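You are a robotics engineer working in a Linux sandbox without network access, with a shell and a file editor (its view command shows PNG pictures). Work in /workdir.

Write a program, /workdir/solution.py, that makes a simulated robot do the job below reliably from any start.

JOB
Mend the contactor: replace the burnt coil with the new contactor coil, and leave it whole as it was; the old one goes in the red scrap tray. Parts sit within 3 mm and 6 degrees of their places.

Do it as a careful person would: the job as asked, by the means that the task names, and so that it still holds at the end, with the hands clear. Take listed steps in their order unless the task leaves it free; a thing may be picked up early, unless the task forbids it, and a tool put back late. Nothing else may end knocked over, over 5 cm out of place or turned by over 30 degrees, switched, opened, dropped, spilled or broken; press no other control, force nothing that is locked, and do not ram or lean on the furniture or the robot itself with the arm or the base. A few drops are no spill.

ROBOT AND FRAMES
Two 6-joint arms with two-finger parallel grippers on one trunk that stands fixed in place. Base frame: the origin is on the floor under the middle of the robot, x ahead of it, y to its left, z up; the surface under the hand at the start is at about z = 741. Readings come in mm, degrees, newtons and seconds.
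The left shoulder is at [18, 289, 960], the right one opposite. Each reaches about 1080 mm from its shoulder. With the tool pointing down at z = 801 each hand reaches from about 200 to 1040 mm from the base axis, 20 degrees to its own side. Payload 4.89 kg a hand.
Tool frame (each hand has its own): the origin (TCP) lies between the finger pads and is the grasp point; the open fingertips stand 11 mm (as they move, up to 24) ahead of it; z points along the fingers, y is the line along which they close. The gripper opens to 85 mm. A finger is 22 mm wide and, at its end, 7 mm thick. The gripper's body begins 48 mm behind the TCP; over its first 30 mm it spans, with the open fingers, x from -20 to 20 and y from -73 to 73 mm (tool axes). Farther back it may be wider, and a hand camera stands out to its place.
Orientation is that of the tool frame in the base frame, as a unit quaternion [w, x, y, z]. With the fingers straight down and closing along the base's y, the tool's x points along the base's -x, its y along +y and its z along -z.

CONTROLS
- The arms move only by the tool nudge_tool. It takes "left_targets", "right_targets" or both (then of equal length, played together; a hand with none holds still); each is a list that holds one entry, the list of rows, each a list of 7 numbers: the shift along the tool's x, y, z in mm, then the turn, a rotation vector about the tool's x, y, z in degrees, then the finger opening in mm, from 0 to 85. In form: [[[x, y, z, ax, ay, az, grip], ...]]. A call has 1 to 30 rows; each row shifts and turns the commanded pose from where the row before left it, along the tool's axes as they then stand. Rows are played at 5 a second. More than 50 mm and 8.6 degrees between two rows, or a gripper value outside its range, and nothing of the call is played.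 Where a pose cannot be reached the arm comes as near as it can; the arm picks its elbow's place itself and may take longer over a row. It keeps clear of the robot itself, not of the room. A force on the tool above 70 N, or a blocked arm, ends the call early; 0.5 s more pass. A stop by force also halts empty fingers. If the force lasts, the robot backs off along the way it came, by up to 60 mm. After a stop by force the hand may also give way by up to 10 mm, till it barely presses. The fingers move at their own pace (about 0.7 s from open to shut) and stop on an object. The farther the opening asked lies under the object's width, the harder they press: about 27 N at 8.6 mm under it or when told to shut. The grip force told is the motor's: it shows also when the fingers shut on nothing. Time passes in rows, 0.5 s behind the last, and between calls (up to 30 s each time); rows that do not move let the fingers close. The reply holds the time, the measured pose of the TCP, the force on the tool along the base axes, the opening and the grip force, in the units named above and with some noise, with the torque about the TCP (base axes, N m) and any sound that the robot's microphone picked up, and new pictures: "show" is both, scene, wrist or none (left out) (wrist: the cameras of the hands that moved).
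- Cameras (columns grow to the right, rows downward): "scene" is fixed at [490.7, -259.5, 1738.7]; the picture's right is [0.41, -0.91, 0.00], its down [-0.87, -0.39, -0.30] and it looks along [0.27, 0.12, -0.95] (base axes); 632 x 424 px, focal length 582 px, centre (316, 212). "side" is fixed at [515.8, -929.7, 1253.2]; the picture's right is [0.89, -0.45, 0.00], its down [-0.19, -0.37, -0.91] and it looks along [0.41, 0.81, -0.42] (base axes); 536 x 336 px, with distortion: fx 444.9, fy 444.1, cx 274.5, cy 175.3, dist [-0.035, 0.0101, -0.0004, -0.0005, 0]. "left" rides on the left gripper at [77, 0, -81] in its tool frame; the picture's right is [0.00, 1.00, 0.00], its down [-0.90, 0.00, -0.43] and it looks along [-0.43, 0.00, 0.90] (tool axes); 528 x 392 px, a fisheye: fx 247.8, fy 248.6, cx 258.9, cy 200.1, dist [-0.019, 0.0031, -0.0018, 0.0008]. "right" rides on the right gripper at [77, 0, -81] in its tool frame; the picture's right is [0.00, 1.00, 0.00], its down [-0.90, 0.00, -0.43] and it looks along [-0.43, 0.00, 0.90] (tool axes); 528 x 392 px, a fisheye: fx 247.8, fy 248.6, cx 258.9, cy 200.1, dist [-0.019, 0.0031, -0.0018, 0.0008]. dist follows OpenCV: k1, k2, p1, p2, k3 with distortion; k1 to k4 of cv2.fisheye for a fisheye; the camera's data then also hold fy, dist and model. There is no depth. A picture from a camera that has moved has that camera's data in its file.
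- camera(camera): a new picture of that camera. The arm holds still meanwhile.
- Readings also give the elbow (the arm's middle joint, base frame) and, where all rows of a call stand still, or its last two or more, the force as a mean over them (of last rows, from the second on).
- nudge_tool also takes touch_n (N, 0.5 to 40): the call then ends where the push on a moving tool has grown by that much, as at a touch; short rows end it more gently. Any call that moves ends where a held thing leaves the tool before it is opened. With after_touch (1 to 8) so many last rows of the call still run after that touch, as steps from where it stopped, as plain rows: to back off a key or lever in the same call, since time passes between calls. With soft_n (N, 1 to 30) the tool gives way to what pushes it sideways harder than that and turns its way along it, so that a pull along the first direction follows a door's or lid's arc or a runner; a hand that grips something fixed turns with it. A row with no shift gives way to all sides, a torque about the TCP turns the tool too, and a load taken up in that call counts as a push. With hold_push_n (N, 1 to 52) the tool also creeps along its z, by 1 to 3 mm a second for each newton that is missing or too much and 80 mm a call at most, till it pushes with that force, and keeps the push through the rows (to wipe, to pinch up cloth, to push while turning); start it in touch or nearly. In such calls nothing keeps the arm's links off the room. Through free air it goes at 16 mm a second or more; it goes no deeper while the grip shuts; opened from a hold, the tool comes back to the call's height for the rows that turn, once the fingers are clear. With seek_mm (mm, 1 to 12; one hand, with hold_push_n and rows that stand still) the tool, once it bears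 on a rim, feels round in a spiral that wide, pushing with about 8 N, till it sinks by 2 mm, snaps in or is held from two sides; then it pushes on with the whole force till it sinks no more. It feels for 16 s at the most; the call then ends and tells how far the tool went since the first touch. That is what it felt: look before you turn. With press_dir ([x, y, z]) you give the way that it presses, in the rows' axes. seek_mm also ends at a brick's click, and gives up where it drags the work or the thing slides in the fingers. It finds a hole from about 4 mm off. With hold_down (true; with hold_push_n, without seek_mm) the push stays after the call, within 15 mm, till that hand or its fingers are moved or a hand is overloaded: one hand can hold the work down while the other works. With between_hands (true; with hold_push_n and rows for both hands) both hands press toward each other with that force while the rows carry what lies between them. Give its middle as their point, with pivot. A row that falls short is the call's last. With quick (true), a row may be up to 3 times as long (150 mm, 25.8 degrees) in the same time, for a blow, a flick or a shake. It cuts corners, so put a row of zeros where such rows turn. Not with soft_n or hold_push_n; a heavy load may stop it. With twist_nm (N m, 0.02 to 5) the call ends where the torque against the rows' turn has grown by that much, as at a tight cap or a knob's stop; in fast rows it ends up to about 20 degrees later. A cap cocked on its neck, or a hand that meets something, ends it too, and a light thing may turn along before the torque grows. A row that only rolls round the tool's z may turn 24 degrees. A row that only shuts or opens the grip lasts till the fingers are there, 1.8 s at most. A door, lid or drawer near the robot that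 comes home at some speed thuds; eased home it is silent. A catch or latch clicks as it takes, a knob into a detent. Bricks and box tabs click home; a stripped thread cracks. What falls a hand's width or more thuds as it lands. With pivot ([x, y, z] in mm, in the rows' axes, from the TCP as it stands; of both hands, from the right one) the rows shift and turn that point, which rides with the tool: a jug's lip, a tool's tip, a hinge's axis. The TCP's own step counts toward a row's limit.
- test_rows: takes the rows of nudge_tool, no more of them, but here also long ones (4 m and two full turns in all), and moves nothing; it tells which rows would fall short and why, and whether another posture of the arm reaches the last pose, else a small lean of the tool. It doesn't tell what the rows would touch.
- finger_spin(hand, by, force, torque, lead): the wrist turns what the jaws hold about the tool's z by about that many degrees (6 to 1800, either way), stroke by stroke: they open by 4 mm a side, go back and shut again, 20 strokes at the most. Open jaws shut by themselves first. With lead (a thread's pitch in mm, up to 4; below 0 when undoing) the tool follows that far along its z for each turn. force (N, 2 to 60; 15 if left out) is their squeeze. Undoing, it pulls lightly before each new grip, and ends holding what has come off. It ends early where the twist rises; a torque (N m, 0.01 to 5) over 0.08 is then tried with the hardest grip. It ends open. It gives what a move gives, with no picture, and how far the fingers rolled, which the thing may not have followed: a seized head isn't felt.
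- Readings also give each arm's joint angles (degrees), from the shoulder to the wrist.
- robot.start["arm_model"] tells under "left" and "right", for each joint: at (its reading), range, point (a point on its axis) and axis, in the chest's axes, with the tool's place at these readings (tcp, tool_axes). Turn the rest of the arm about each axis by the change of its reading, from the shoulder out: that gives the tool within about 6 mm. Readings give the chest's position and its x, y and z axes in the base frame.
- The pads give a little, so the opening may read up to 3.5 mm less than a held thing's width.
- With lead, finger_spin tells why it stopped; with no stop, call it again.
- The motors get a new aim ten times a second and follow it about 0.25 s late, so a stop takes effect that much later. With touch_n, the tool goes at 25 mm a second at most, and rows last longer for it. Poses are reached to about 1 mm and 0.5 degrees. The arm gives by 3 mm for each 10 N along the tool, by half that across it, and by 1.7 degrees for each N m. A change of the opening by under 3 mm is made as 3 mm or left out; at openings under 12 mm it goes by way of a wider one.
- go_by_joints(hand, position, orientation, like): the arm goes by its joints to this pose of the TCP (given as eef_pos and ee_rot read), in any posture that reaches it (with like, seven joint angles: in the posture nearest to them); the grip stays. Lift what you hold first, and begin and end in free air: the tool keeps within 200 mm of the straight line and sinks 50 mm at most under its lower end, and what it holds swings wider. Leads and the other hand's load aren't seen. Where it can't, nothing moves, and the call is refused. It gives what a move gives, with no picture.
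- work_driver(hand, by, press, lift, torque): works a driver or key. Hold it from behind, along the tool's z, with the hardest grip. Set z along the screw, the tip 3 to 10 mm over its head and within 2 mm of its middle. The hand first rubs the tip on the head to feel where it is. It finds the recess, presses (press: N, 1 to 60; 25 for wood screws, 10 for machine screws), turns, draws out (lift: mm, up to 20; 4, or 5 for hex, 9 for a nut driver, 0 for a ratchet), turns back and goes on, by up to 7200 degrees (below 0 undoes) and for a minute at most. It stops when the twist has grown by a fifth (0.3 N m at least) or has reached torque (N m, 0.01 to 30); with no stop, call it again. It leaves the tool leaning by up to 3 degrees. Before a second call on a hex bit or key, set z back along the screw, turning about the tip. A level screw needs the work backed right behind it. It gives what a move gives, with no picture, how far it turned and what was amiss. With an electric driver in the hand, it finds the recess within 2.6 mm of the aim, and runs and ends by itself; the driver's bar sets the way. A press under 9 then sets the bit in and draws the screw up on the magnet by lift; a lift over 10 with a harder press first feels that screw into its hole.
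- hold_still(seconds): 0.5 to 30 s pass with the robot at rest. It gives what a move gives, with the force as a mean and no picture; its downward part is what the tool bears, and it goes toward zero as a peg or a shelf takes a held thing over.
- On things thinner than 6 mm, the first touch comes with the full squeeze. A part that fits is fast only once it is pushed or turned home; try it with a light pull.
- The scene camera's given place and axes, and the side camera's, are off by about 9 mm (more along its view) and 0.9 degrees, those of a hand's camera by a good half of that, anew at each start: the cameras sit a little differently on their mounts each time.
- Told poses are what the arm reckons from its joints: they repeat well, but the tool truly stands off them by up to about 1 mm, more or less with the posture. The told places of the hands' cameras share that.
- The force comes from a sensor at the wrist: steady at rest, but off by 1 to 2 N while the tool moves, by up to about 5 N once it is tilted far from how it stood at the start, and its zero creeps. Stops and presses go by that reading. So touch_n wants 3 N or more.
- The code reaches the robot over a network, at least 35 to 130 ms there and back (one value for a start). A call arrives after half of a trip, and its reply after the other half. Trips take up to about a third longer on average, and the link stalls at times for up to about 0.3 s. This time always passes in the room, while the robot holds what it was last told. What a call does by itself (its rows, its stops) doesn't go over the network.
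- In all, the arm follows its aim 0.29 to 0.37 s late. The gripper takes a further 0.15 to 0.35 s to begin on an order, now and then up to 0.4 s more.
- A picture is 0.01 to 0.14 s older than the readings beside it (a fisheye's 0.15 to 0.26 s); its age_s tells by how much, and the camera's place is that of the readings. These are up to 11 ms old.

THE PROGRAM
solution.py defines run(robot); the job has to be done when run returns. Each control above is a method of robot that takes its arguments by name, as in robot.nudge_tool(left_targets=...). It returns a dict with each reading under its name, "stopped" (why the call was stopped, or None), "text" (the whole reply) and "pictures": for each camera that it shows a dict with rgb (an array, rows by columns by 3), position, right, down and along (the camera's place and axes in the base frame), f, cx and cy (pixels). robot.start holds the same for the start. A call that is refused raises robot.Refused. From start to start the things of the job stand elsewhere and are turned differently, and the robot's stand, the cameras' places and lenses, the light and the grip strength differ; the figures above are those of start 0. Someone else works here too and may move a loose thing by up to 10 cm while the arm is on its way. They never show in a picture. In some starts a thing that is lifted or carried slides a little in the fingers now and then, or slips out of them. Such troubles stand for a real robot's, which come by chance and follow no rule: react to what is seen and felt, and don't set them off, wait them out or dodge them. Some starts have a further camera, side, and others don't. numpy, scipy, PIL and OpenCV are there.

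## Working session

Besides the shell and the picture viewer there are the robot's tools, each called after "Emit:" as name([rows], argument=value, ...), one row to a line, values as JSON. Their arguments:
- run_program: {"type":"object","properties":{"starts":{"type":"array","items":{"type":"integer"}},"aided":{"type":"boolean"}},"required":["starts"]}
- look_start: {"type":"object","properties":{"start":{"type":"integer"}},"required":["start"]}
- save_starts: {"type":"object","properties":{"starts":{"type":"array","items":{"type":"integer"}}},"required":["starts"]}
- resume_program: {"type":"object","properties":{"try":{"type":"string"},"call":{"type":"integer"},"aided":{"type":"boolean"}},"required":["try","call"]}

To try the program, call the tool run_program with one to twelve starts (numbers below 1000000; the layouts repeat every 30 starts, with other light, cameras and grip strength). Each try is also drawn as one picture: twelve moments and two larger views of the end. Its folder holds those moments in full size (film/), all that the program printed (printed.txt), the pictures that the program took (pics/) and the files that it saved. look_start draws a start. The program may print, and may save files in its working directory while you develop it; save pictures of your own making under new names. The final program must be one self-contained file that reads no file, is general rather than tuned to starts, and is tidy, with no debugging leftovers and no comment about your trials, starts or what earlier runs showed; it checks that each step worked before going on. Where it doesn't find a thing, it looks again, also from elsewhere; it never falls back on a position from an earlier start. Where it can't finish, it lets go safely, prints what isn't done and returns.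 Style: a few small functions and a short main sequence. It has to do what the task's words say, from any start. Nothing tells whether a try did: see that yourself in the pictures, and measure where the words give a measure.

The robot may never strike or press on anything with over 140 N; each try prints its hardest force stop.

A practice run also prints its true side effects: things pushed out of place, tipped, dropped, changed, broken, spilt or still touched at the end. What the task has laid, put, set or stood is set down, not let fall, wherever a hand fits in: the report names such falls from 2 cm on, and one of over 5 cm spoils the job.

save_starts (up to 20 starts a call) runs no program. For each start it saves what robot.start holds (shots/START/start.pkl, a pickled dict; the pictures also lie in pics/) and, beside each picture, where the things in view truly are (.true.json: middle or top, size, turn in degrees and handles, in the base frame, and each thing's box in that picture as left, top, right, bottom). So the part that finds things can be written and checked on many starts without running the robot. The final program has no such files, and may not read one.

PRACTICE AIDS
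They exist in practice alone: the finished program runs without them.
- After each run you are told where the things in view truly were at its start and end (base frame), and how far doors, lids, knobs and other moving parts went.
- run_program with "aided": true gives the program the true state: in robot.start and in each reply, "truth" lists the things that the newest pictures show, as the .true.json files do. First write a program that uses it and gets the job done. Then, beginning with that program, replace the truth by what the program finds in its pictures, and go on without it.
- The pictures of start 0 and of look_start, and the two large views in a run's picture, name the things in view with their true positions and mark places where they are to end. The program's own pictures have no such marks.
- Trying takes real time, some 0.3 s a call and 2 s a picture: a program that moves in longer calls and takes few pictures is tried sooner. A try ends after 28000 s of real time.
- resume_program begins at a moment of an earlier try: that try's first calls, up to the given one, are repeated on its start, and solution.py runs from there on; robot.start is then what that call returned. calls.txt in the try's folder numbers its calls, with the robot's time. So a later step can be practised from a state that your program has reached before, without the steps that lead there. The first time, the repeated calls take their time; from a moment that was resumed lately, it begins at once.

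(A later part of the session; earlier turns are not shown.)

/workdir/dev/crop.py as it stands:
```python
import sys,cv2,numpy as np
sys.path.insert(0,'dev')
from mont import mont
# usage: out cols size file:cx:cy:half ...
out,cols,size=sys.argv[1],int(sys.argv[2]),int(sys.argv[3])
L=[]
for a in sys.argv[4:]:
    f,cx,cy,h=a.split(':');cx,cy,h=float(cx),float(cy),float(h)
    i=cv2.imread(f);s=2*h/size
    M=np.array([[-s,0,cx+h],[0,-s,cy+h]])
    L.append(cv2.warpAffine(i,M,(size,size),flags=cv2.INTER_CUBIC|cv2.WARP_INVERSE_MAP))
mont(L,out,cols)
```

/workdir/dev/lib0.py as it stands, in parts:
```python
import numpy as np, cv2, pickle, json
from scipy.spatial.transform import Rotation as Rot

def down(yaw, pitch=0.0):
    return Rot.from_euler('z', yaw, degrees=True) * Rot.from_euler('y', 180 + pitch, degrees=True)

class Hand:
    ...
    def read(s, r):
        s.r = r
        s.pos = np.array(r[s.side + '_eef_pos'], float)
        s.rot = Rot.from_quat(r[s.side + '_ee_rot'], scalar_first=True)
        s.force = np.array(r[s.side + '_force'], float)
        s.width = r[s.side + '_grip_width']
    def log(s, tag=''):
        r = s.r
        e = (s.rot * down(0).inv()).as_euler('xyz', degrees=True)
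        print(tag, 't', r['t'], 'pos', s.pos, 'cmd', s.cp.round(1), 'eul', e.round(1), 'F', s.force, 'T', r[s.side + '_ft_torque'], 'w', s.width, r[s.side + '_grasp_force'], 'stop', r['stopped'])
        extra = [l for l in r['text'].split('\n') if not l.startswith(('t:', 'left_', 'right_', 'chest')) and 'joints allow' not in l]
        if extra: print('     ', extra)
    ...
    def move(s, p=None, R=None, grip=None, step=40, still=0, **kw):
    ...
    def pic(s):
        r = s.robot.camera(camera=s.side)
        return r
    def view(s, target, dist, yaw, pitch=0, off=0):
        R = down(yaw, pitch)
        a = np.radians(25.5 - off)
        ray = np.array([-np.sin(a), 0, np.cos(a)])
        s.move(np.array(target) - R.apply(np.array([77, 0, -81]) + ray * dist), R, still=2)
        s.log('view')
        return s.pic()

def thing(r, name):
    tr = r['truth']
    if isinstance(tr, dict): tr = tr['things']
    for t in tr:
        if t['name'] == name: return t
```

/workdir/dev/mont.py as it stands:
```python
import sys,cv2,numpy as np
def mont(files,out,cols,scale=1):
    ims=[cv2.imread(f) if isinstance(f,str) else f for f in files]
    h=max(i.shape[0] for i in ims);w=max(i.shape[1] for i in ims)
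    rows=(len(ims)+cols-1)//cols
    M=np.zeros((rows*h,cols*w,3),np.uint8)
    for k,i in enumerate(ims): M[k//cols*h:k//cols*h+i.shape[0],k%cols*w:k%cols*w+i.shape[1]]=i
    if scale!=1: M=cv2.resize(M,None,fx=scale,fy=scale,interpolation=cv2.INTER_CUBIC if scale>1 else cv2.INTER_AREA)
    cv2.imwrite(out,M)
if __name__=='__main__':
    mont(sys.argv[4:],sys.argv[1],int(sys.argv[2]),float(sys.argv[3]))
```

```bash
cd /workdir; head -14 runs/004_start1/printed.txt | cut -c1-150; cat runs/004_start1/calls.txt | cut -c1-100| tail -18; P=runs/004_start1/pics; ls $P/*right.png; python3 dev/crop.py dev/c.png 3 500 $(ls $P/*right.png | sed -n 2,3p | sed 's/$/:258:200:200/') $(ls $P/*right.png | sed -n 4,9p | sed 's/$/:258:185:90/')  $(ls $P/*right.png | sed -n 10p | sed 's/$/:258:200:200/')
```

```text
at t 6.2 pos [ 740.9 -329.5  828.3] cmd [ 740. -329.  828.] eul [-0.1  0.2 10.8] F [ 0.  -0.2 -0.1] T [0.03, -0.01, 0.0] w 85.3 0.0 stop None
grip t 8.2 pos [ 740.7 -328.   828.7] cmd [ 740. -329.  828.] eul [ 0.1  0.1 10.8] F [0.8 2.3 0.9] T [-0.07, -0.03, -0.13] w 56.1 26.8 stop None
pull t 9.6 pos [ 740.7 -328.1  828.7] cmd [ 740. -329.  830.] eul [ 0.2  0.1 10.8] F [ 0.6  6.2 -1.4] T [0.07, -0.08, 0.25] w 56.1 26.7 stop None
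pull t 11.0 pos [ 740.6 -328.   828.7] cmd [ 740. -329.  832.] eul [ 0.1  0.1 10.8] F [ 3.7  2.9 -7.5] T [-0.16, -0.08, -0.18] w 56.1 26.7 stop None
pull t 12.3 pos [ 740.6 -328.1  828.8] cmd [ 740. -329.  834.] eul [ 0.2  0.1 10.8] F [  3.6   6.8 -10.9] T [-0.34, -0.27, 0.3] w 56.1 27.2 stop None
pull t 13.7 pos [ 740.6 -328.   828.8] cmd [ 740. -329.  836.] eul [ 0.1  0.1 10.8] F [  4.9   3.5 -14.6] T [0.67, 0.01, -0.21] w 56.1 27.1 stop None
pull t 15.0 pos [ 740.2 -329.6  837. ] cmd [ 740. -329.  838.] eul [-0.1  0.2 10.8] F [ 0.2  0.  -3. ] T [-0.01, 0.02, -0.02] w 56.1 27.1 stop None
      ['heard: pop']
pull t 16.5 pos [ 740.2 -329.3  839.8] cmd [ 740. -329.  840.] eul [-0.1  0.2 10.8] F [ 0.1 -0.2 -3.4] T [0.03, 0.01, -0.02] w 56.1 27.0 stop None
pull t 17.8 pos [ 740.6 -329.5  841.8] cmd [ 740. -329.  842.] eul [-0.1  0.2 10.8] F [-0.1  0.1 -3.5] T [-0.01, -0.02, -0.02] w 56.1 27.1 stop None
pull t 19.2 pos [ 740.6 -329.4  844. ] cmd [ 740. -329.  844.] eul [-0.1  0.2 10.8] F [ 0.3  0.  -3.2] T [0.0, 0.03, -0.02] w 56.1 26.5 stop None
pull t 20.6 pos [ 740.5 -329.5  846.1] cmd [ 740. -329.  846.] eul [-0.1  0.2 10.8] F [ 0.  -0.2 -3.5] T [0.03, -0.01, -0.02] w 56.1 26.2 stop None
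pull t 21.9 pos [ 740.7 -329.4  848.2] cmd [ 740. -329.  848.] eul [-0.1  0.2 10.8] F [ 0.2 -0.4 -3.5] T [0.07, 0.03, -0.01] w 56.1 26.8 stop None
up t 24.4 pos [ 740.1 -329.   912.8] cmd [ 740. -329.  913.] eul [-0.1  0.2 10.8] F [-0.3  0.  -3.4] T [0.0, -0.05, -0.02] w 56.1 27.2 stop None
19 28.1 s nudge_tool
20 30.7 s nudge_tool
21 32.4 s nudge_tool
22 33.8 s nudge_tool
23 35.9 s nudge_tool
24 36.0 s camera
25 37.5 s nudge_tool
26 37.6 s camera
27 39.5 s nudge_tool
28 39.6 s camera
29 42.2 s nudge_tool
30 42.2 s camera
31 44.6 s nudge_tool
32 44.6 s camera
33 47.0 s nudge_tool
34 47.0 s camera
35 50.6 s nudge_tool
36 50.6 s camera
runs/004_start1/pics/000_right.png
runs/004_start1/pics/005_right.png
runs/004_start1/pics/020_right.png
runs/004_start1/pics/030_right.png
runs/004_start1/pics/032_right.png
runs/004_start1/pics/034_right.png
runs/004_start1/pics/037_right.png
runs/004_start1/pics/039_right.png
runs/004_start1/pics/041_right.png
runs/004_start1/pics/044_right.png
```

View /workdir/dev/c.png

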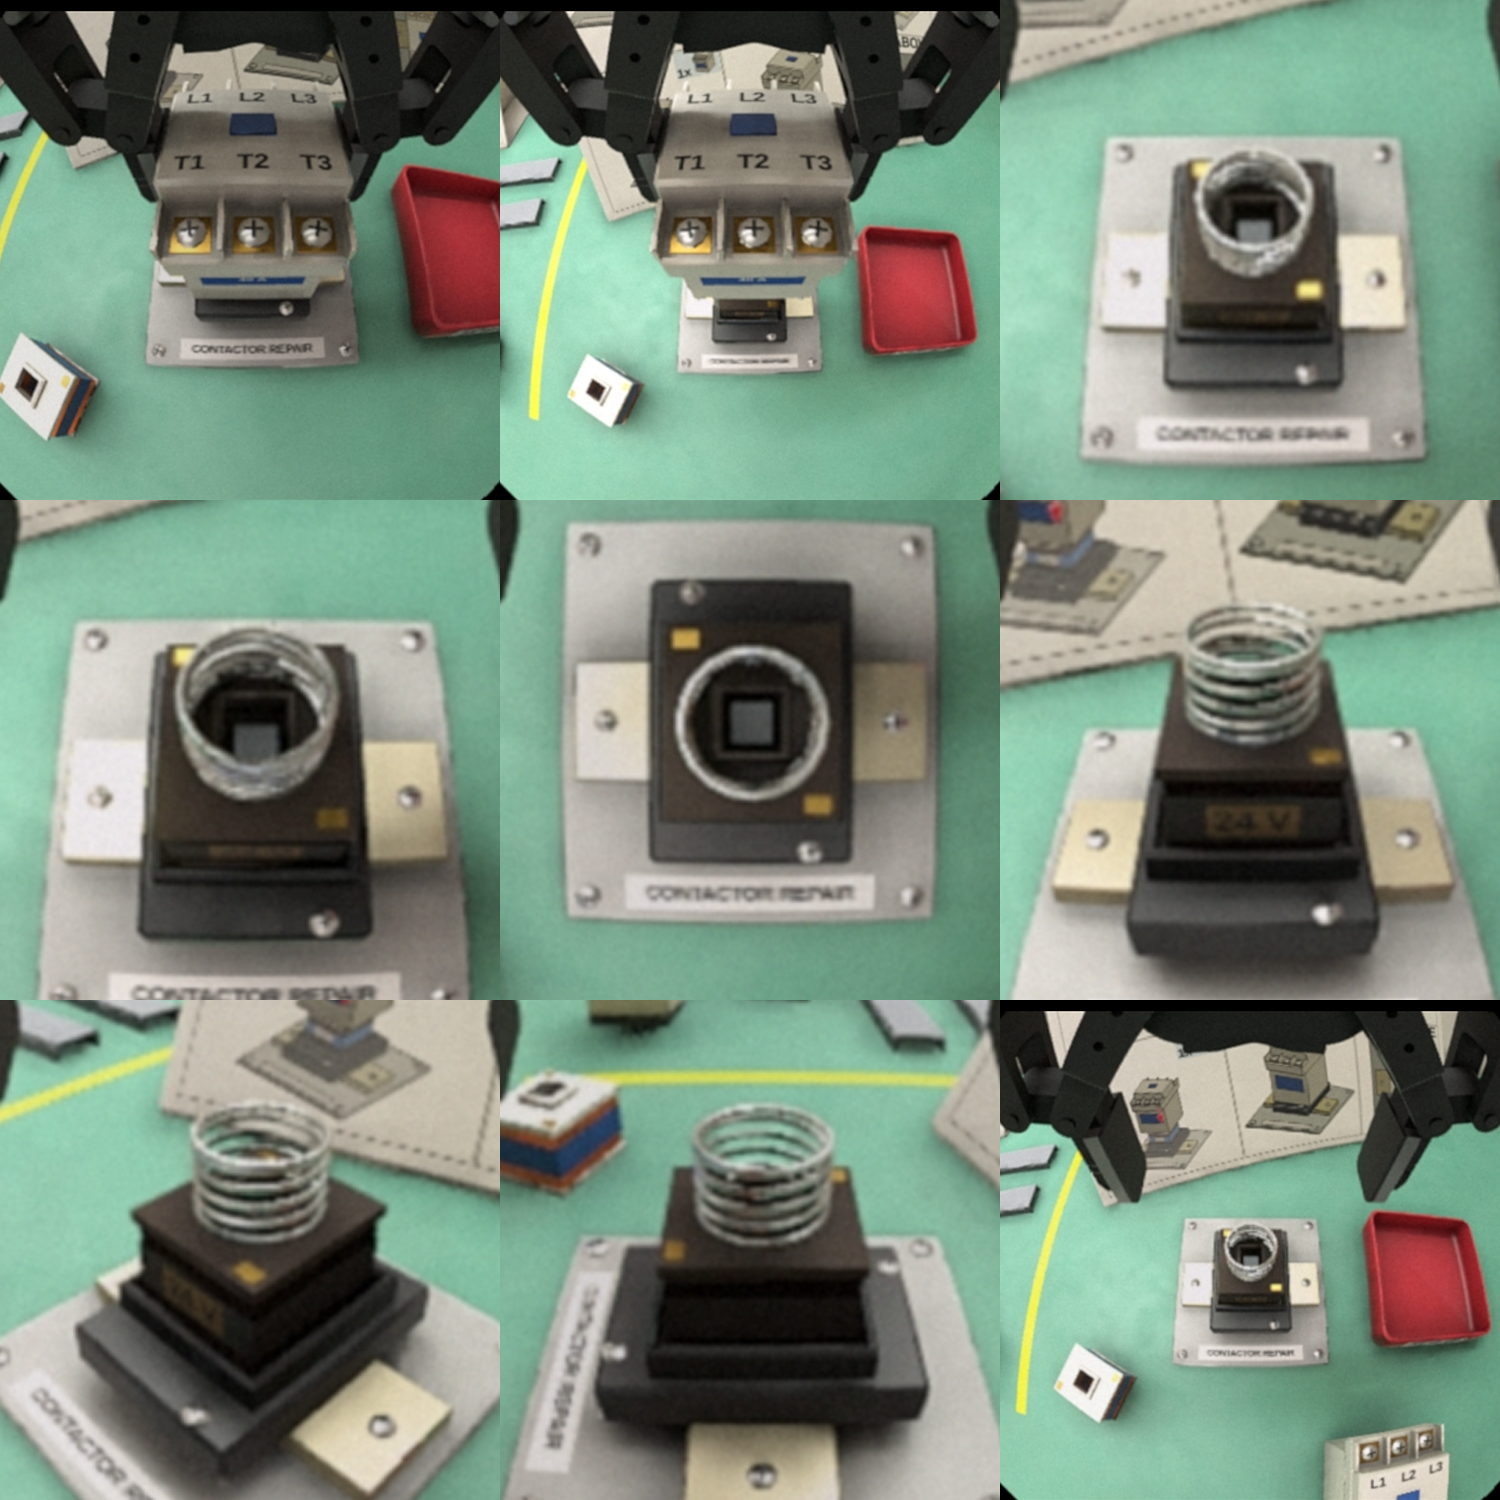

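```bash
cd /workdir; grep -o "dict_keys([^)]*)" runs/003_start1/printed.txt
cat > dev/e3.py <<'E'
def show(r):
    for t in r['truth']:
        if any(k in t['name'] for k in ('coil','spring','contactor')): print('   ', t['name'], t['centre'], t['yaw'], t['tilt'], t['foot_top_z'])
def run(robot):
    h = Hand(robot, 'right')
    c = np.array([740,-329,743.]); yaw = 11
    f = np.array([np.cos(np.radians(yaw)), np.sin(np.radians(yaw)), 0]); l = np.array([-f[1], f[0], 0]); Z = np.array([0,0,1.])
    h.cp = np.array([735.3,-329.9,893.5]); h.cr = down(yaw)
    h.move(c + Z*120, down(yaw), grip=50)
    h.move(c + Z*81, step=10, still=2); h.log('at spring'); h.pic()
    h.move(grip=27, still=2); h.log('grip'); h.pic()
    for i in range(5):
        h.move(h.cp + Z*2, still=2); h.log('pull')
    h.move(c + Z*150, step=10, still=2); h.log('up'); show(h.pic())
    s = c - f*140 + l*10
    h.move(s + Z*150); h.move(s + Z*40, step=20)
    h.move(s + Z*15, step=1, touch_n=3); h.log('spring down'); show(h.pic())
    h.move(grip=60); h.move(s + Z*100); show(h.pic()); h.move(s + Z*150)
    h.move(c + Z*150); h.move(c + Z*100); h.pic()
    h.move(c + Z*60, step=10, still=2); h.log('at coil')
    h.move(grip=28, still=2); h.log('grip'); h.pic()
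    for i in range(8):
        h.move(h.cp + Z*2, still=2); h.log('pull')
    h.move(c + Z*150, step=10, still=2); h.log('up'); show(h.pic())
    t = np.array([768,-476,743.])
    h.move(t + Z*150); h.move(t + Z*55, step=20)
    h.move(t + Z*30, step=1, touch_n=3); h.log('coil down'); show(h.pic())
    h.move(grip=60); h.move(t + Z*150); h.move(grip=85)
    show(h.view(c + Z*60, 190, yaw))
    h.view(c + Z*40, 140, yaw)
    h.view(c + Z*40, 150, yaw, 25)
    h.view(c + Z*40, 160, yaw, -30)
    h.view(c + Z*40, 160, yaw + 45, -30)
    h.view(c + Z*40, 160, yaw + 90, -30)
    h.view(c + Z*60, 190, yaw)
E
cat dev/lib0.py dev/e3.py > solution.py
```

```text
dict_keys(['stopped', 'text', 'taken', 'truth', 'pictures'])
```

Emit:
resume_program(try="runs/004_start1", call=35, aided=true)

```text
start 1: the program ran to its end; ended at 126 s after 57 calls; force stops 0; side effects: none; picture: runs/005_start1/film.png
truly, at the start (base frame, mm): contactor coil middle [637.0, -233.0, 760.0], turned 167.0 degrees; contactor top middle [740.0, -329.0, 807.0], turned -79.0 degrees; scrap top [768.0, -476.0, 747.0], turned -82.0 degrees; plug-in timer middle [603.0, 9.0, 777.0], turned -72.0 degrees; plug-in timer middle [619.0, -77.0, 777.0], turned -87.0 degrees; auxiliary contact block middle [692.0, 24.0, 761.0], turned -88.0 degrees; duct cover middle [771.0, -10.0, 749.0], turned -76.0 degrees; red scrap tray middle [768.0, -476.0, 757.0], turned -82.0 degrees; duct cover middle [838.0, 3.0, 749.0], turned -81.0 degrees
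truly, at the end (base frame, mm): contactor coil middle [637.0, -233.0, 760.0], turned 167.0 degrees; return spring middle [602.0, -347.0, 753.0], turned -79.0 degrees; contactor top middle [608.0, -439.0, 783.0], turned -79.0 degrees; burnt coil middle [769.0, -477.0, 764.0], turned -79.0 degrees; scrap top [768.0, -476.0, 747.0], turned -82.0 degrees; red scrap tray middle [768.0, -476.0, 757.0], turned -82.0 degrees; leaflet middle [977.0, -313.0, 876.0], turned -61.0 degrees; plug-in timer middle [619.0, -77.0, 777.0], turned -87.0 degrees; plug-in timer middle [603.0, 9.0, 777.0], turned -72.0 degrees; auxiliary contact block middle [692.0, 24.0, 761.0], turned -88.0 degrees; duct cover middle [771.0, -10.0, 749.0], turned -76.0 degrees; duct cover middle [838.0, 3.0, 749.0], turned -81.0 degrees
0.08, -0.03, -0.02] w 39.4 26.9 stop None
up t 97.9 pos [ 739.7 -328.5  892.4] cmd [ 740. -329.  893.] eul [ 0.1 -0.1 11.1] F [-0.2 -0.2 -1.3] T [0.04, -0.04, -0.02] w 39.4 26.7 stop None
    contactor coil [637.0, -233.0, 760.0] 167.0 0 [743.0, 777.0]
    return spring [602.0, -347.0, 753.0] -79.0 0 [743.0, 763.0]
    contactor top [608.0, -439.0, 783.0] -79.0 0 [743.0, 823.0]
    burnt coil [740.0, -329.0, 873.0] -79.0 0 [856.0, 890.0]
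coil down t 105.5 pos [ 768.7 -475.9  783.5] cmd [ 768.7 -475.9  783.5] eul [-0.1 -0.2 11.3] F [ 0.5 -0.7  0.5] T [0.11, 0.02, 0.02] w 39.4 26.7 stop stopped in row 18 (right hand): the force on the tool changed by as much as was asked; the commanded pose now lies on the row's line, as far along as the tool got
      ["stopped in row 18 (right hand): the force on the tool changed by as much as was asked; the commanded pose now lies on the row's line, as far along as the tool got"]
    contactor coil [637.0, -233.0, 760.0] 167.0 0 [743.0, 777.0]
    return spring [602.0, -347.0, 753.0] -79.0 0 [743.0, 763.0]
    contactor top [608.0, -439.0, 783.0] -79.0 0 [743.0, 823.0]
    burnt coil [769.0, -477.0, 764.0] -79.0 0 [747.0, 781.0]
view t 111.5 pos [ 735.2 -329.7  894. ] cmd [ 735.3 -329.9  893.5] eul [ 0.2 -0.1 11.2] F [ 0.2 -1.  -0.3] T [0.15, 0.01, 0.0] w 85.3 0.0 stop None
    contactor coil [637.0, -233.0, 760.0] 167.0 0 [743.0, 777.0]
    return spring [602.0, -347.0, 753.0] -79.0 0 [743.0, 763.0]
    contactor top [608.0, -439.0, 783.0] -79.0 0 [743.0, 823.0]
    burnt coil [769.0, -477.0, 764.0] -79.0 0 [747.0, 781.0]
view t 113.2 pos [ 756.  -326.3  827.9] cmd [ 756.4 -325.8  828.4] eul [ 0.2 -0.  11.3] F [ 0.  -0.6 -0.1] T [0.08, 0.0, 0.02] w 85.3 0.0 stop None
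view t 115.2 pos [ 773.6 -322.2  826.8] cmd [ 773.6 -322.5  827. ] eul [-0.  24.8 11. ] F [0.4 0.9 0.3] T [-0.1, -0.02, 0.07] w 85.3 0.2 stop None
view t 117.8 pos [ 715.4 -334.1  841.8] cmd [ 715.8 -333.7  842. ] eul [  0.2 -30.1  10.8] F [ 0.2 -1.4 -1.1] T [0.2, 0.0, 0.09] w 85.3 0.1 stop None
view t 120.2 pos [ 725.9 -349.   842.2] cmd [ 726.2 -349.5  842. ] eul [  0.3 -29.8  55.9] F [-1.4 -1.1 -1.1] T [0.2, -0.18, -0.07] w 85.3 0.0 stop None
view t 122.6 pos [ 743.6 -353.1  841.9] cmd [ 744.7 -353.2  842. ] eul [-1.000e-01 -3.020e+01  1.012e+02] F [-1.7  0.1 -0.2] T [0.0, -0.23, -0.15] w 85.3 0.1 stop None
view t 126.2 pos [ 735.  -329.7  893.3] cmd [ 735.3 -329.9  893.5] eul [ 0.   0.  11.4] F [ 0.2 -0.8 -0.3] T [0.12, 0.03, -0.01] w 85.3 0.0 stop None
```

```bash
cd /workdir; grep -v "contactor\|stopped in\"" runs/005_start1/printed.txt | head -28 | cut -c1-150; P=runs/005_start1/pics; ls $P/*right.png | xargs -n1 basename | tr '\n' ' '; tail -3 runs/005_start1/calls.txt; python3 dev/crop.py dev/c.png 4 400 $(ls $P/*right.png | tail -15 | head -9 | sed 's/$/:258:240:130/') $(ls $P/*right.png | tail -6 | sed 's/$/:258:185:90/')
```

```text
at spring t 54.2 pos [ 739.1 -328.6  823.3] cmd [ 740. -329.  824.] eul [-0.  -0.3 11.3] F [ 0.3 -0.5  0.5] T [0.07, 0.04, 0.0] w 50.3 0.1 stop None
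grip t 56.4 pos [ 739.  -328.6  823.4] cmd [ 740. -329.  824.] eul [-0.  -0.3 11.3] F [ 0.2 -0.8  0.4] T [0.12, 0.03, 0.0] w 30.3 17.6 stop None
pull t 57.8 pos [ 739.1 -328.6  825.4] cmd [ 740. -329.  826.] eul [-0.  -0.3 11.3] F [-0.1 -0.6 -0.4] T [0.09, -0.02, 0.0] w 30.3 17.6 stop None
pull t 59.1 pos [ 739.1 -328.4  827.2] cmd [ 740. -329.  828.] eul [-0.  -0.3 11.3] F [ 0.1 -0.6 -0.6] T [0.08, 0.01, -0.01] w 30.3 17.5 stop None
pull t 60.5 pos [ 738.9 -328.1  829.4] cmd [ 740. -329.  830.] eul [-0.  -0.3 11.3] F [ 0.2 -0.4 -0.6] T [0.05, 0.02, -0.01] w 30.3 18.4 stop None
pull t 61.9 pos [ 739.  -328.2  831.5] cmd [ 740. -329.  832.] eul [-0.  -0.3 11.3] F [ 0.2 -0.6 -1.1] T [0.08, 0.01, -0.01] w 30.3 18.0 stop None
pull t 63.2 pos [ 739.1 -328.3  833.5] cmd [ 740. -329.  834.] eul [-0.  -0.3 11.3] F [-0.1 -0.5 -0.6] T [0.08, -0.01, -0.01] w 30.3 17.5 stop None
up t 65.6 pos [ 739.1 -328.3  892.3] cmd [ 740. -329.  893.] eul [-0.  -0.3 11.3] F [-0.1 -0.1 -0.4] T [0.02, -0.02, -0.01] w 30.3 17.7 stop None
    return spring [740.0, -329.0, 876.0] -79.0 0 [866.0, 886.0]
    burnt coil [740.0, -329.0, 784.0] -79.0 0 [767.0, 801.0]
spring down t 73.6 pos [ 600.2 -345.8  769.4] cmd [ 600.2 -345.8  769.4] eul [ 0.1 -0.1 11.1] F [ 0.1 -0.5  0.2] T [0.07, -0.02, 0.01] w 30.3 14.6 sto
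      ["stopped in row 16 (right hand): the force on the tool changed by as much as was asked; the commanded pose now lies on the row's line, as far a
    return spring [602.0, -347.0, 753.0] -79.0 0 [743.0, 763.0]
    return spring [602.0, -347.0, 753.0] -79.0 0 [743.0, 763.0]
    burnt coil [740.0, -329.0, 784.0] -79.0 0 [767.0, 801.0]
at coil t 82.4 pos [ 740.1 -328.4  803.4] cmd [ 740. -329.  803.] eul [ 0.1 -0.1 11.1] F [ 0.  -0.8  0.1] T [0.11, 0.01, 0.01] w 59.5 0.0 stop None
grip t 84.3 pos [ 740.1 -328.4  803.5] cmd [ 740. -329.  803.] eul [ 0.1 -0.1 11.1] F [-0.1 -0.9  0.1] T [0.1, 0.0, 0.01] w 39.4 26.5 stop None
pull t 85.7 pos [ 739.9 -328.5  805.1] cmd [ 740. -329.  805.] eul [ 0.1 -0.1 11.1] F [ 0.2 -0.4 -0.7] T [0.06, 0.02, 0.0] w 39.4 27.3 stop None
pull t 87.1 pos [ 740.  -328.3  806.9] cmd [ 740. -329.  807.] eul [ 0.1 -0.1 11.1] F [ 0.  -0.4 -0.9] T [0.06, -0.01, -0.01] w 39.4 26.8 stop None
pull t 88.4 pos [ 739.9 -328.5  808.6] cmd [ 740. -329.  809.] eul [ 0.1 -0.1 11.1] F [-0.1 -0.4 -1. ] T [0.06, -0.02, -0.01] w 39.4 26.8 stop None
pull t 89.8 pos [ 740.  -328.4  810.5] cmd [ 740. -329.  811.] eul [ 0.1 -0.1 11.1] F [ 0.2 -0.4 -0.9] T [0.06, 0.02, -0.01] w 39.4 26.7 stop None
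pull t 91.1 pos [ 739.9 -328.5  812.4] cmd [ 740. -329.  813.] eul [ 0.1 -0.1 11.1] F [ 0.1 -0.2 -1.2] T [0.03, 0.01, 0.0] w 39.4 27.2 stop None
pull t 92.5 pos [ 740.  -328.4  814.4] cmd [ 740. -329.  815.] eul [ 0.1 -0.1 11.1] F [ 0.  -0.2 -1.3] T [0.04, 0.0, -0.02] w 39.4 26.8 stop None
pull t 93.8 pos [ 739.9 -328.4  816.9] cmd [ 740. -329.  817.] eul [ 0.1 -0.1 11.1] F [ 0.3 -0.7 -1.1] T [0.09, 0.04, -0.02] w 39.4 27.3 stop None
pull t 95.2 pos [ 740.  -328.3  818.5] cmd [ 740. -329.  819.] eul [ 0.1 -0.1 11.1] F [-0.2 -0.5 -1.2] T [0.08, -0.03, -0.02] w 39.4 26.9 stop None
up t 97.9 pos [ 739.7 -328.5  892.4] cmd [ 740. -329.  893.] eul [ 0.1 -0.1 11.1] F [-0.2 -0.2 -1.3] T [0.04, -0.04, -0.02] w 39.4 26.7 stop None
    return spring [602.0, -347.0, 753.0] -79.0 0 [743.0, 763.0]
    burnt coil [740.0, -329.0, 873.0] -79.0 0 [856.0, 890.0]
047_right.png 050_right.png 058_right.png 064_right.png 067_right.png 072_right.png 076_right.png 088_right.png 093_right.png 099_right.png 102_right.png 104_right.png 106_right.png 109_right.png 111_right.png 113_right.png 90 122.6 s camera
91 126.2 s nudge_tool
92 126.2 s camera
```

View /workdir/dev/c.png

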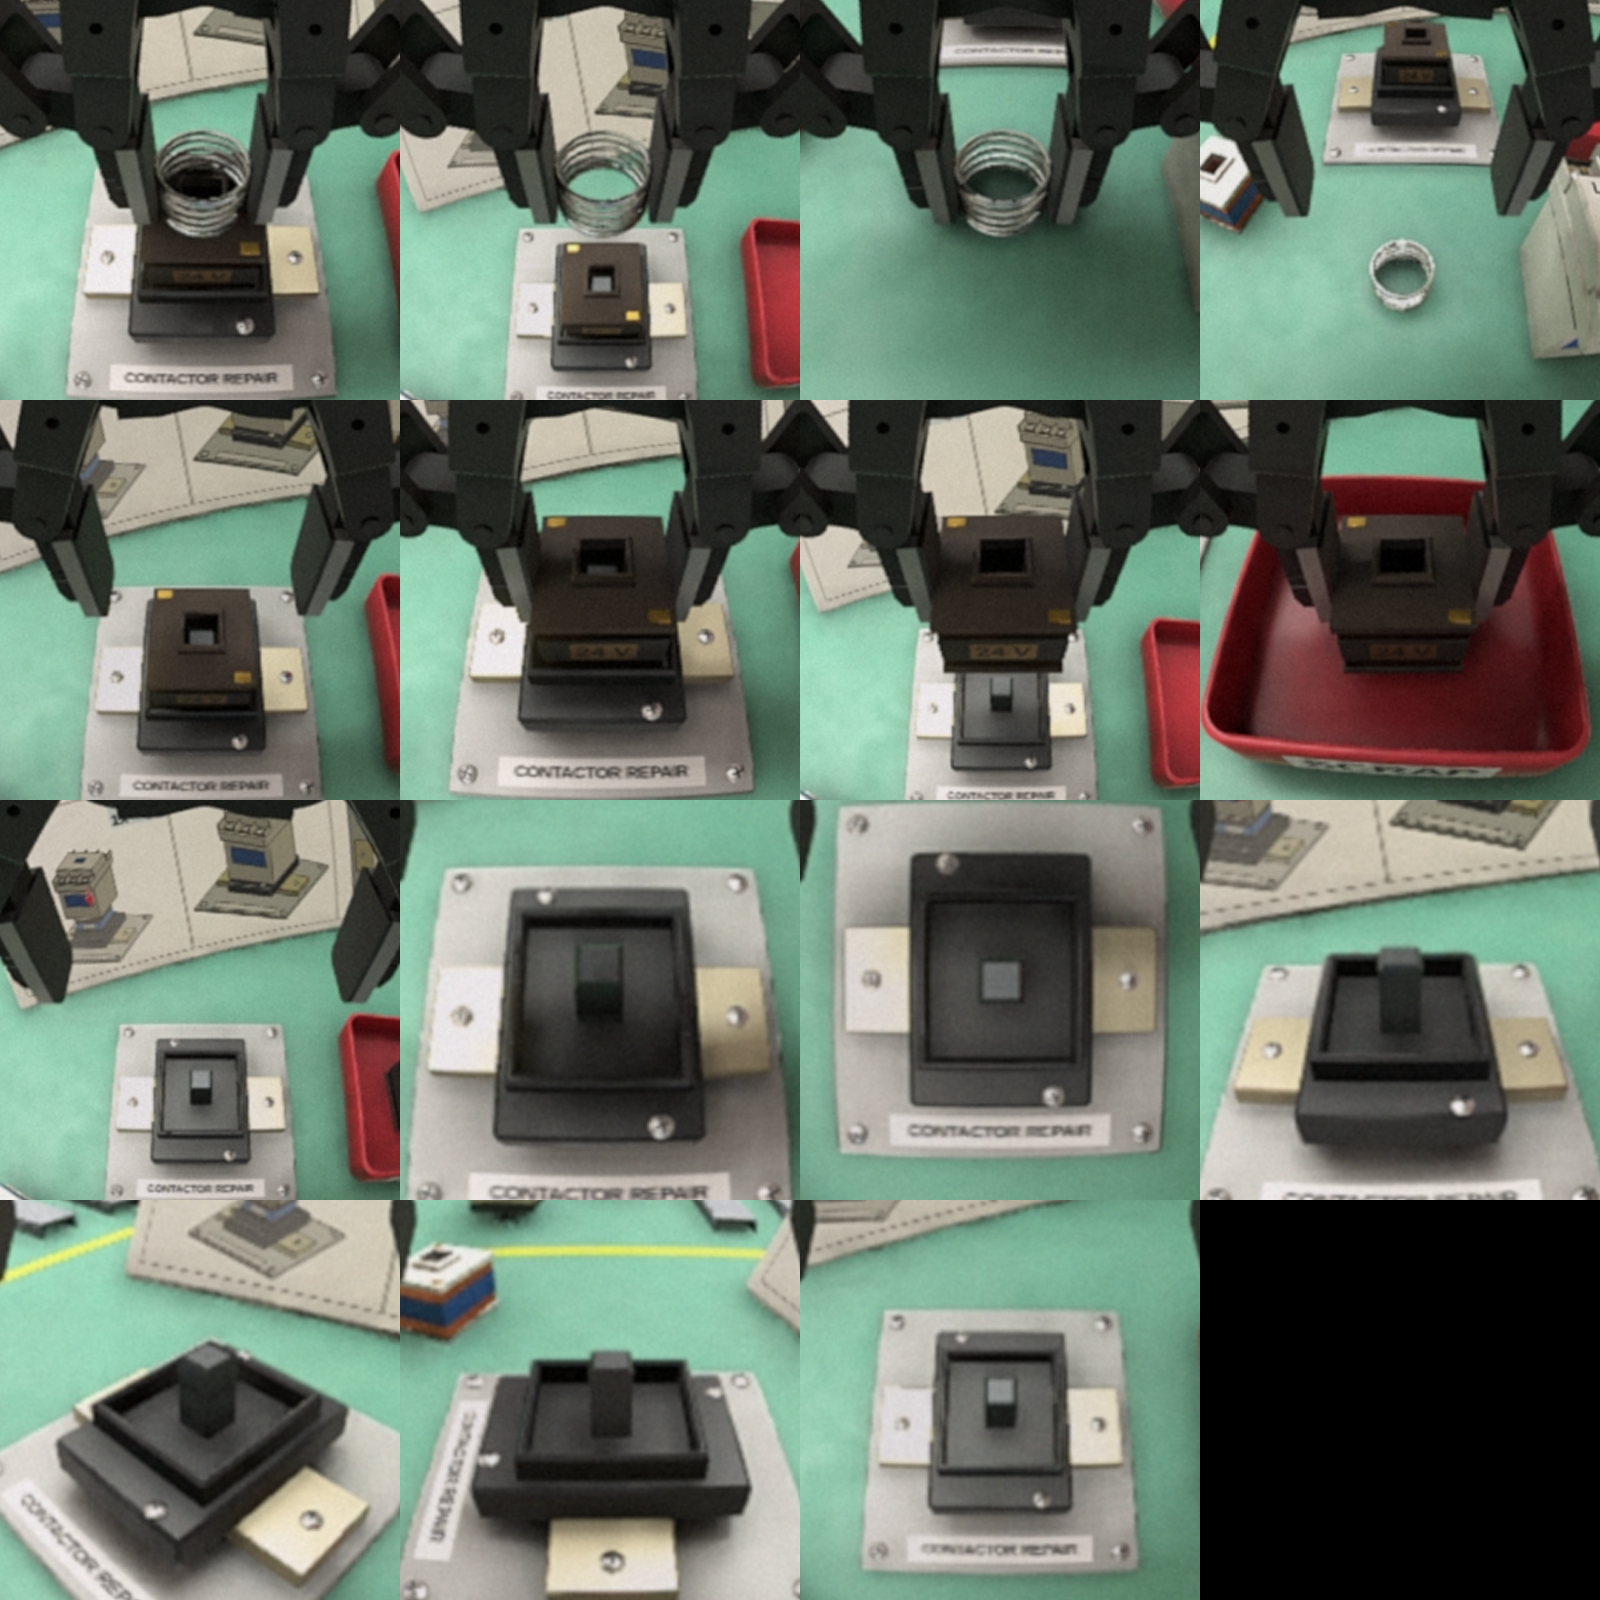

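```bash
cd /workdir; python3 - <<'E'
s=open('dev/lib0.py').read()
s=s.replace("'stop', r['stopped'])","'stop', (r['stopped'] or '')[:70])").replace("and 'joints allow' not in l","and 'joints allow' not in l and not l.startswith('stopped in')").replace("import numpy as np, cv2, pickle, json","import numpy as np, cv2, pickle, json\nnp.set_printoptions(suppress=True)")
open('dev/lib0.py','w').write(s)
E
cat > dev/e4.py <<'E'
def show(r, ks):
    for t in r['truth']:
        if any(k in t['name'] for k in ks): print('   ', t['name'], t['centre'], t['yaw'], t['tilt'], t['foot_top_z'])
def run(robot):
    h = Hand(robot, 'right')
    c = np.array([740,-329,743.]); yaw = 11
    f = np.array([np.cos(np.radians(yaw)), np.sin(np.radians(yaw)), 0]); l = np.array([-f[1], f[0], 0]); Z = np.array([0,0,1.])
    h.cp = np.array([735.3,-329.9,893.5]); h.cr = down(yaw)
    k = np.array([637,-233,743.])
    h.move(k + Z*150, down(-103), grip=60); h.move(k + Z*80); h.pic()
    h.move(k + Z*33, step=10, still=2); h.move(grip=28, still=2); h.log('grip'); h.pic()
    h.move(k + Z*150); h.move(c + Z*150, down(yaw)); h.move(c + Z*95, still=2); h.log('over'); show(h.pic(), ['r coil'])
    for d in (f*4, f*2, f*1, -f*1, -f*2, l*2, l, -l, -l*2, f*0):
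        h.move(c + d + Z*90, step=10)
        h.move(c + d + Z*52, step=2, touch_n=4); h.log('in %.0f %.0f' % (d@f, d@l))
        if d.any(): h.move(h.cp*[1,1,0] + Z*(743+90), step=10)
    show(h.pic(), ['r coil'])
    h.move(grip=60); h.move(c + Z*120); show(h.pic(), ['r coil'])
    s = np.array([602,-347,743.])
    h.move(c + Z*150); h.move(s + Z*150, grip=45); h.move(s + Z*60); h.move(s + Z*26, step=10); h.move(grip=27, still=2); h.log('grip'); h.pic()
    h.move(s + Z*150); h.move(c + Z*150); h.move(c + Z*100, still=2); show(h.pic(), ['spring'])
    for d in (f*4, f*2, f*1, -f*1, -f*2, l*2, l, -l, -l*2, f*0):
        h.move(c + d + Z*90, step=10)
        h.move(c + d + Z*75, step=1, touch_n=3); h.log('sp %.0f %.0f' % (d@f, d@l))
        if d.any(): h.move(h.cp*[1,1,0] + Z*(743+90), step=10)
    show(h.pic(), ['spring'])
    h.move(grip=60); h.move(c + Z*120); show(h.pic(), ['spring', 'top'])
    t = np.array(thing(robot.camera(camera='scene'), 'contactor top')['centre']); t[2] = 743
    h.move(c + Z*170, grip=85); h.move(t + Z*170); h.move(t + Z*100); h.move(t + Z*61, step=10); h.move(grip=40, still=2); h.log('grip'); h.pic()
    h.move(t + Z*170); h.move(c + Z*170); h.move(c + Z*145, still=2); show(h.pic(), ['top'])
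    h.move(c + Z*80, step=2, touch_n=4); h.log('top down'); show(h.pic(), ['top'])
    for i in range(8):
        h.move(h.cp - Z*2, still=2); h.log('push')
    show(h.pic(), ['top'])
    h.move(h.pos, still=2); h.move(grip=85); h.move(c + Z*170); h.pic()
E
cat dev/lib0.py dev/e4.py > solution.py
```

```text
(no output)
```

Emit:
resume_program(try="runs/005_start1", call=91, aided=true)

```text
start 1: the program ran to its end; ended at 286 s after 113 calls; force stops 0; side effects: none; picture: runs/006_start1/film.png
truly, at the start (base frame, mm): contactor coil middle [637.0, -233.0, 760.0], turned 167.0 degrees; contactor top middle [740.0, -329.0, 807.0], turned -79.0 degrees; scrap top [768.0, -476.0, 747.0], turned -82.0 degrees; plug-in timer middle [603.0, 9.0, 777.0], turned -72.0 degrees; plug-in timer middle [619.0, -77.0, 777.0], turned -87.0 degrees; auxiliary contact block middle [692.0, 24.0, 761.0], turned -88.0 degrees; duct cover middle [771.0, -10.0, 749.0], turned -76.0 degrees; red scrap tray middle [768.0, -476.0, 757.0], turned -82.0 degrees; duct cover middle [838.0, 3.0, 749.0], turned -81.0 degrees
truly, at the end (base frame, mm): contactor coil middle [741.0, -330.0, 784.0], turned -79.0 degrees; return spring middle [741.0, -329.0, 807.0], turned -86.0 degrees; contactor top middle [609.0, -439.0, 783.0], turned -79.0 degrees; burnt coil middle [769.0, -477.0, 764.0], turned -79.0 degrees; scrap top [768.0, -476.0, 747.0], turned -82.0 degrees; red scrap tray middle [768.0, -476.0, 757.0], turned -82.0 degrees; leaflet middle [977.0, -313.0, 876.0], turned -61.0 degrees; plug-in timer middle [603.0, 9.0, 777.0], turned -72.0 degrees; plug-in timer middle [619.0, -77.0, 777.0], turned -87.0 degrees; auxiliary contact block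 middle [692.0, 24.0, 761.0], turned -88.0 degrees; duct cover middle [771.0, -10.0, 749.0], turned -76.0 degrees; duct cover middle [838.0, 3.0, 749.0], turned -81.0 degrees
e on the tool changed by as mu
sp -0 -1 t 236.7 pos [ 740.  -330.2  827.1] cmd [ 740.  -330.2  827.1] eul [ 0.2 -0.  11. ] F [ 0.1 -0.2  0.4] T [0.04, -0.02, 0.01] w 30.3 17.2 stop stopped in row 9 (right hand): the force on the tool changed by as muc
sp -0 -2 t 241.0 pos [ 740.6 -330.9  827.4] cmd [ 740.6 -330.9  827.4] eul [ 0.2 -0.  11. ] F [ 0.  -0.7  0.3] T [0.12, -0.02, 0.02] w 30.3 16.9 stop stopped in row 9 (right hand): the force on the tool changed by as muc
sp 0 0 t 245.4 pos [ 739.9 -329.3  826.4] cmd [ 739.9 -329.3  826.4] eul [ 0.2 -0.  11. ] F [ 0.2 -0.2  0.4] T [0.04, 0.01, 0.01] w 30.3 17.5 stop stopped in row 10 (right hand): the force on the tool changed by as mu
    return spring [740.0, -330.0, 810.0] -85.0 0 [800.0, 820.0]
    return spring [740.0, -329.0, 807.0] -87.0 0 [797.0, 817.0]
    contactor top [608.0, -439.0, 783.0] -79.0 0 [743.0, 823.0]
grip t 256.8 pos [ 607.8 -438.5  804.4] cmd [ 608. -439.  804.] eul [ 0.2 -0.  11.1] F [-0.4 -0.4  0.3] T [0.01, 0.09, -0.02] w 56.1 27.1 stop 
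    contactor top [609.0, -439.0, 783.0] -79.0 0 [743.0, 823.0]
top down t 269.6 pos [ 740.4 -328.9  822.1] cmd [ 740. -329.  823.] eul [ 0.2 -0.  11.1] F [-0.3 -0.3  0.3] T [0.06, -0.03, 0.01] w 40.5 0.0 stop 
    contactor top [609.0, -439.0, 783.0] -79.0 0 [743.0, 823.0]
push t 271.0 pos [ 740.7 -329.   820. ] cmd [ 740. -329.  821.] eul [ 0.2 -0.  11.1] F [-0.1 -0.7  0.3] T [0.11, -0.01, 0.02] w 40.5 0.1 stop 
push t 272.3 pos [ 740.6 -329.1  819. ] cmd [ 740. -329.  819.] eul [ 0.2 -0.  11.1] F [ 0.  -0.5  2.8] T [0.14, 0.01, 0.01] w 40.5 0.6 stop 
push t 273.7 pos [ 740.5 -328.9  818.5] cmd [ 740. -329.  817.] eul [ 0.4 -0.2 11.1] F [-1.4 -0.3  6.7] T [0.24, 0.0, 0.03] w 40.8 1.3 stop 
push t 275.0 pos [ 740.2 -328.4  818.2] cmd [ 740. -329.  815.] eul [ 0.6 -0.2 11.1] F [-1.7  0.3  8.6] T [0.3, 0.08, 0.01] w 41.1 1.7 stop 
push t 276.4 pos [ 740.4 -328.   817.3] cmd [ 740. -329.  813.] eul [ 0.7 -0.2 11.1] F [-1.2  2.3 11.5] T [0.31, 0.1, 0.01] w 42.2 3.2 stop 
push t 278.7 pos [ 740.1 -328.8  809.7] cmd [ 740. -329.  811.] eul [ 0.2 -0.3 11.1] F [-0.5 -0.2  0.3] T [0.06, -0.02, 0.0] w 40.1 13.8 stop 
push t 280.1 pos [ 740.5 -328.8  809.6] cmd [ 740. -329.  809.] eul [ 0.2 -0.4 11.1] F [0.2 0.2 4.1] T [0.0, 0.08, 0.02] w 39.4 13.7 stop 
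push t 281.4 pos [ 740.6 -328.8  809.6] cmd [ 740. -329.  807.] eul [ 0.2 -0.4 11. ] F [-0.6  0.3  5.7] T [0.02, 0.11, -0.01] w 39.4 13.7 stop 
    contactor top [609.0, -439.0, 783.0] -79.0 0 [743.0, 823.0]
```

```bash
cd /workdir; head -36 runs/006_start1/printed.txt | sed 's/cmd \[[^]]*\]//; s/(right hand).*//' | cut -c1-170; P=runs/006_start1/pics; ls $P/*right.png | xargs -n1 basename | tr '\n' ' '; tail -28 runs/006_start1/calls.txt | tr '\n' ';'; python3 dev/crop.py dev/c.png 5 320 $(ls $P/*right.png | sed 's/$/:258:230:150/')
```

```text
grip t 133.9 pos [ 636.3 -232.9  780. ]  eul [   0.2    0.  -102.9] F [ 0.3 -0.9  1.1] T [0.05, 0.04, 0.02] w 39.4 26.7 stop 
over t 140.6 pos [ 738.9 -328.6  842.2]  eul [ 0.1  0.1 11.1] F [ 0.1 -0.3 -0.7] T [0.04, 0.01, 0.01] w 39.4 27.1 stop 
    contactor coil [737.0, -330.0, 822.0] -79.0 0 [805.0, 839.0]
in 4 0 t 146.1 pos [ 743.1 -328.1  804.2]  eul [ 0.1 -0.  11.1] F [-0.3 -0.7  1.2] T [0.12, -0.08, -0.01] w 39.4 26.9 stop stopped in row 19 
in 2 0 t 152.4 pos [ 742.6 -328.2  803.8]  eul [ 0.1 -0.  11.1] F [-0.3 -0.8  1.4] T [0.1, -0.11, 0.01] w 39.4 27.3 stop stopped in row 17 
in 1 0 t 156.6 pos [ 740.6 -329.2  825.3]  eul [ 0.   0.1 11.1] F [ 0.  -0.2 -1.5] T [0.04, 0.0, 0.0] w 39.4 27.4 stop stopped in row 7 
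in -1 -0 t 161.3 pos [ 739.7 -329.   815.2]  eul [ 0.1  0.1 11.1] F [ 0.4  0.2 -1.4] T [0.08, -0.1, -0.01] w 39.4 27.1 stop stopped in row 11 
in -2 -0 t 165.3 pos [ 738.5 -329.5  826.3]  eul [ 0.1 -0.2 11.1] F [ 1.  -0.2 -0.8] T [0.08, -0.05, 0.0] w 39.4 26.8 stop stopped in row 7 
in 0 2 t 170.1 pos [ 739.1 -327.4  814.2]  eul [-0.  -0.3 11. ] F [ 0.5 -1.3 -1.2] T [0.1, 0.0, 0.0] w 39.4 26.8 stop stopped in row 12 
in 0 1 t 175.6 pos [ 740.8 -327.8  811.5]  eul [-0.2 -0.6 10.9] F [ 2.3  0.1 -1.8] T [0.07, -0.14, -0.05] w 39.4 26.4 stop stopped in row 14 
in -0 -1 t 179.9 pos [ 739.3 -329.1  824.8]  eul [-0.  -0.2 11. ] F [-0.5  1.1 -1.6] T [0.09, -0.06, -0.01] w 39.4 26.7 stop stopped in row 7 
in -0 -2 t 183.6 pos [ 740.1 -330.8  827. ]  eul [-0.  -0.2 11. ] F [-0.4  1.6  0.7] T [0.14, 0.0, 0.01] w 39.4 26.7 stop stopped in row 6 
in 0 0 t 187.4 pos [ 740.4 -329.2  825.3]  eul [-0.  -0.2 11. ] F [-0.4  0.3 -0.5] T [0.13, -0.02, 0.0] w 39.4 26.6 stop stopped in row 7 
    contactor coil [739.0, -330.0, 805.0] -79.0 0 [788.0, 823.0]
    contactor coil [741.0, -329.0, 784.0] -79.0 0 [767.0, 801.0]
grip t 197.4 pos [ 601.7 -347.6  769.8]  eul [ 0.1 -0.  11. ] F [-0.2 -0.4  0.2] T [0.06, -0.02, 0.0] w 30.3 17.8 stop 
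    return spring [740.0, -331.0, 826.0] -79.0 0 [816.0, 836.0]
sp 4 0 t 205.5 pos [ 744.2 -328.8  827.8]  eul [ 0.2 -0.  11. ] F [-0.3 -0.3  0.6] T [0.05, -0.05, 0.01] w 30.3 17.4 stop stopped in row 8 
sp 2 0 t 209.7 pos [ 741.3 -328.7  826.6]  eul [ 0.2 -0.  11. ] F [-0.6 -0.1  0.2] T [0.07, -0.04, 0.01] w 30.3 17.8 stop stopped in row 9 
sp 1 0 t 214.1 pos [ 741.2 -328.4  826.2]  eul [ 0.2 -0.  11. ] F [ 0.  -0.3 -0.2] T [0.05, 0.0, 0.0] w 30.3 18.2 stop stopped in row 10 
sp -1 -0 t 218.4 pos [ 739.4 -329.1  827.1]  eul [ 0.2 -0.  11. ] F [-0.3 -0.2  0.6] T [0.05, -0.07, 0.01] w 30.3 16.9 stop stopped in row 9 
sp -2 -0 t 222.7 pos [ 737.5 -329.4  827.4]  eul [ 0.2 -0.  11. ] F [ 0.2 -0.5  0.9] T [0.06, 0.01, 0.02] w 30.3 17.7 stop stopped in row 9 
sp 0 2 t 227.6 pos [ 739.8 -327.4  823.6]  eul [ 0.1 -0.  11.1] F [-0.3 -0.6  1. ] T [0.06, -0.06, 0.01] w 30.3 17.4 stop stopped in row 13 
sp 0 1 t 232.4 pos [ 739.9 -327.8  823.8]  eul [ 0.1 -0.  11.1] F [-0.2 -0.7  0.5] T [0.11, -0.05, 0.0] w 30.3 17.2 stop stopped in row 12 
sp -0 -1 t 236.7 pos [ 740.  -330.2  827.1]  eul [ 0.2 -0.  11. ] F [ 0.1 -0.2  0.4] T [0.04, -0.02, 0.01] w 30.3 17.2 stop stopped in row 9 
sp -0 -2 t 241.0 pos [ 740.6 -330.9  827.4]  eul [ 0.2 -0.  11. ] F [ 0.  -0.7  0.3] T [0.12, -0.02, 0.02] w 30.3 16.9 stop stopped in row 9 
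sp 0 0 t 245.4 pos [ 739.9 -329.3  826.4]  eul [ 0.2 -0.  11. ] F [ 0.2 -0.2  0.4] T [0.04, 0.01, 0.01] w 30.3 17.5 stop stopped in row 10 
    return spring [740.0, -330.0, 810.0] -85.0 0 [800.0, 820.0]
    return spring [740.0, -329.0, 807.0] -87.0 0 [797.0, 817.0]
    contactor top [608.0, -439.0, 783.0] -79.0 0 [743.0, 823.0]
grip t 256.8 pos [ 607.8 -438.5  804.4]  eul [ 0.2 -0.  11.1] F [-0.4 -0.4  0.3] T [0.01, 0.09, -0.02] w 56.1 27.1 stop 
    contactor top [609.0, -439.0, 783.0] -79.0 0 [743.0, 823.0]
top down t 269.6 pos [ 740.4 -328.9  822.1]  eul [ 0.2 -0.  11.1] F [-0.3 -0.3  0.3] T [0.06, -0.03, 0.01] w 40.5 0.0 stop 
    contactor top [609.0, -439.0, 783.0] -79.0 0 [743.0, 823.0]
push t 271.0 pos [ 740.7 -329.   820. ]  eul [ 0.2 -0.  11.1] F [-0.1 -0.7  0.3] T [0.11, -0.01, 0.02] w 40.5 0.1 stop 
push t 272.3 pos [ 740.6 -329.1  819. ]  eul [ 0.2 -0.  11.1] F [ 0.  -0.5  2.8] T [0.14, 0.01, 0.01] w 40.5 0.6 stop 
117_right.png 121_right.png 126_right.png 161_right.png 164_right.png 171_right.png 175_right.png 208_right.png 211_right.png 218_right.png 222_right.png 226_right.png 235_right.png 240_right.png 177 248.4 s camera;178 248.5 s camera;179 250.4 s nudge_tool;180 252.1 s nudge_tool;181 253.3 s nudge_tool;182 254.8 s nudge_tool;183 256.8 s nudge_tool;184 256.8 s camera;185 258.1 s nudge_tool;186 260.0 s nudge_tool;187 261.4 s nudge_tool;188 261.4 s camera;189 268.2 s nudge_tool;190 269.6 s nudge_tool;191 269.6 s camera;192 271.0 s nudge_tool;193 272.3 s nudge_tool;194 273.7 s nudge_tool;195 275.0 s nudge_tool;196 276.4 s nudge_tool;197 278.7 s nudge_tool;198 280.1 s nudge_tool;199 281.4 s nudge_tool;200 281.4 s camera;201 282.8 s nudge_tool;202 284.4 s nudge_tool;203 285.7 s nudge_tool;204 285.8 s camera;
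```

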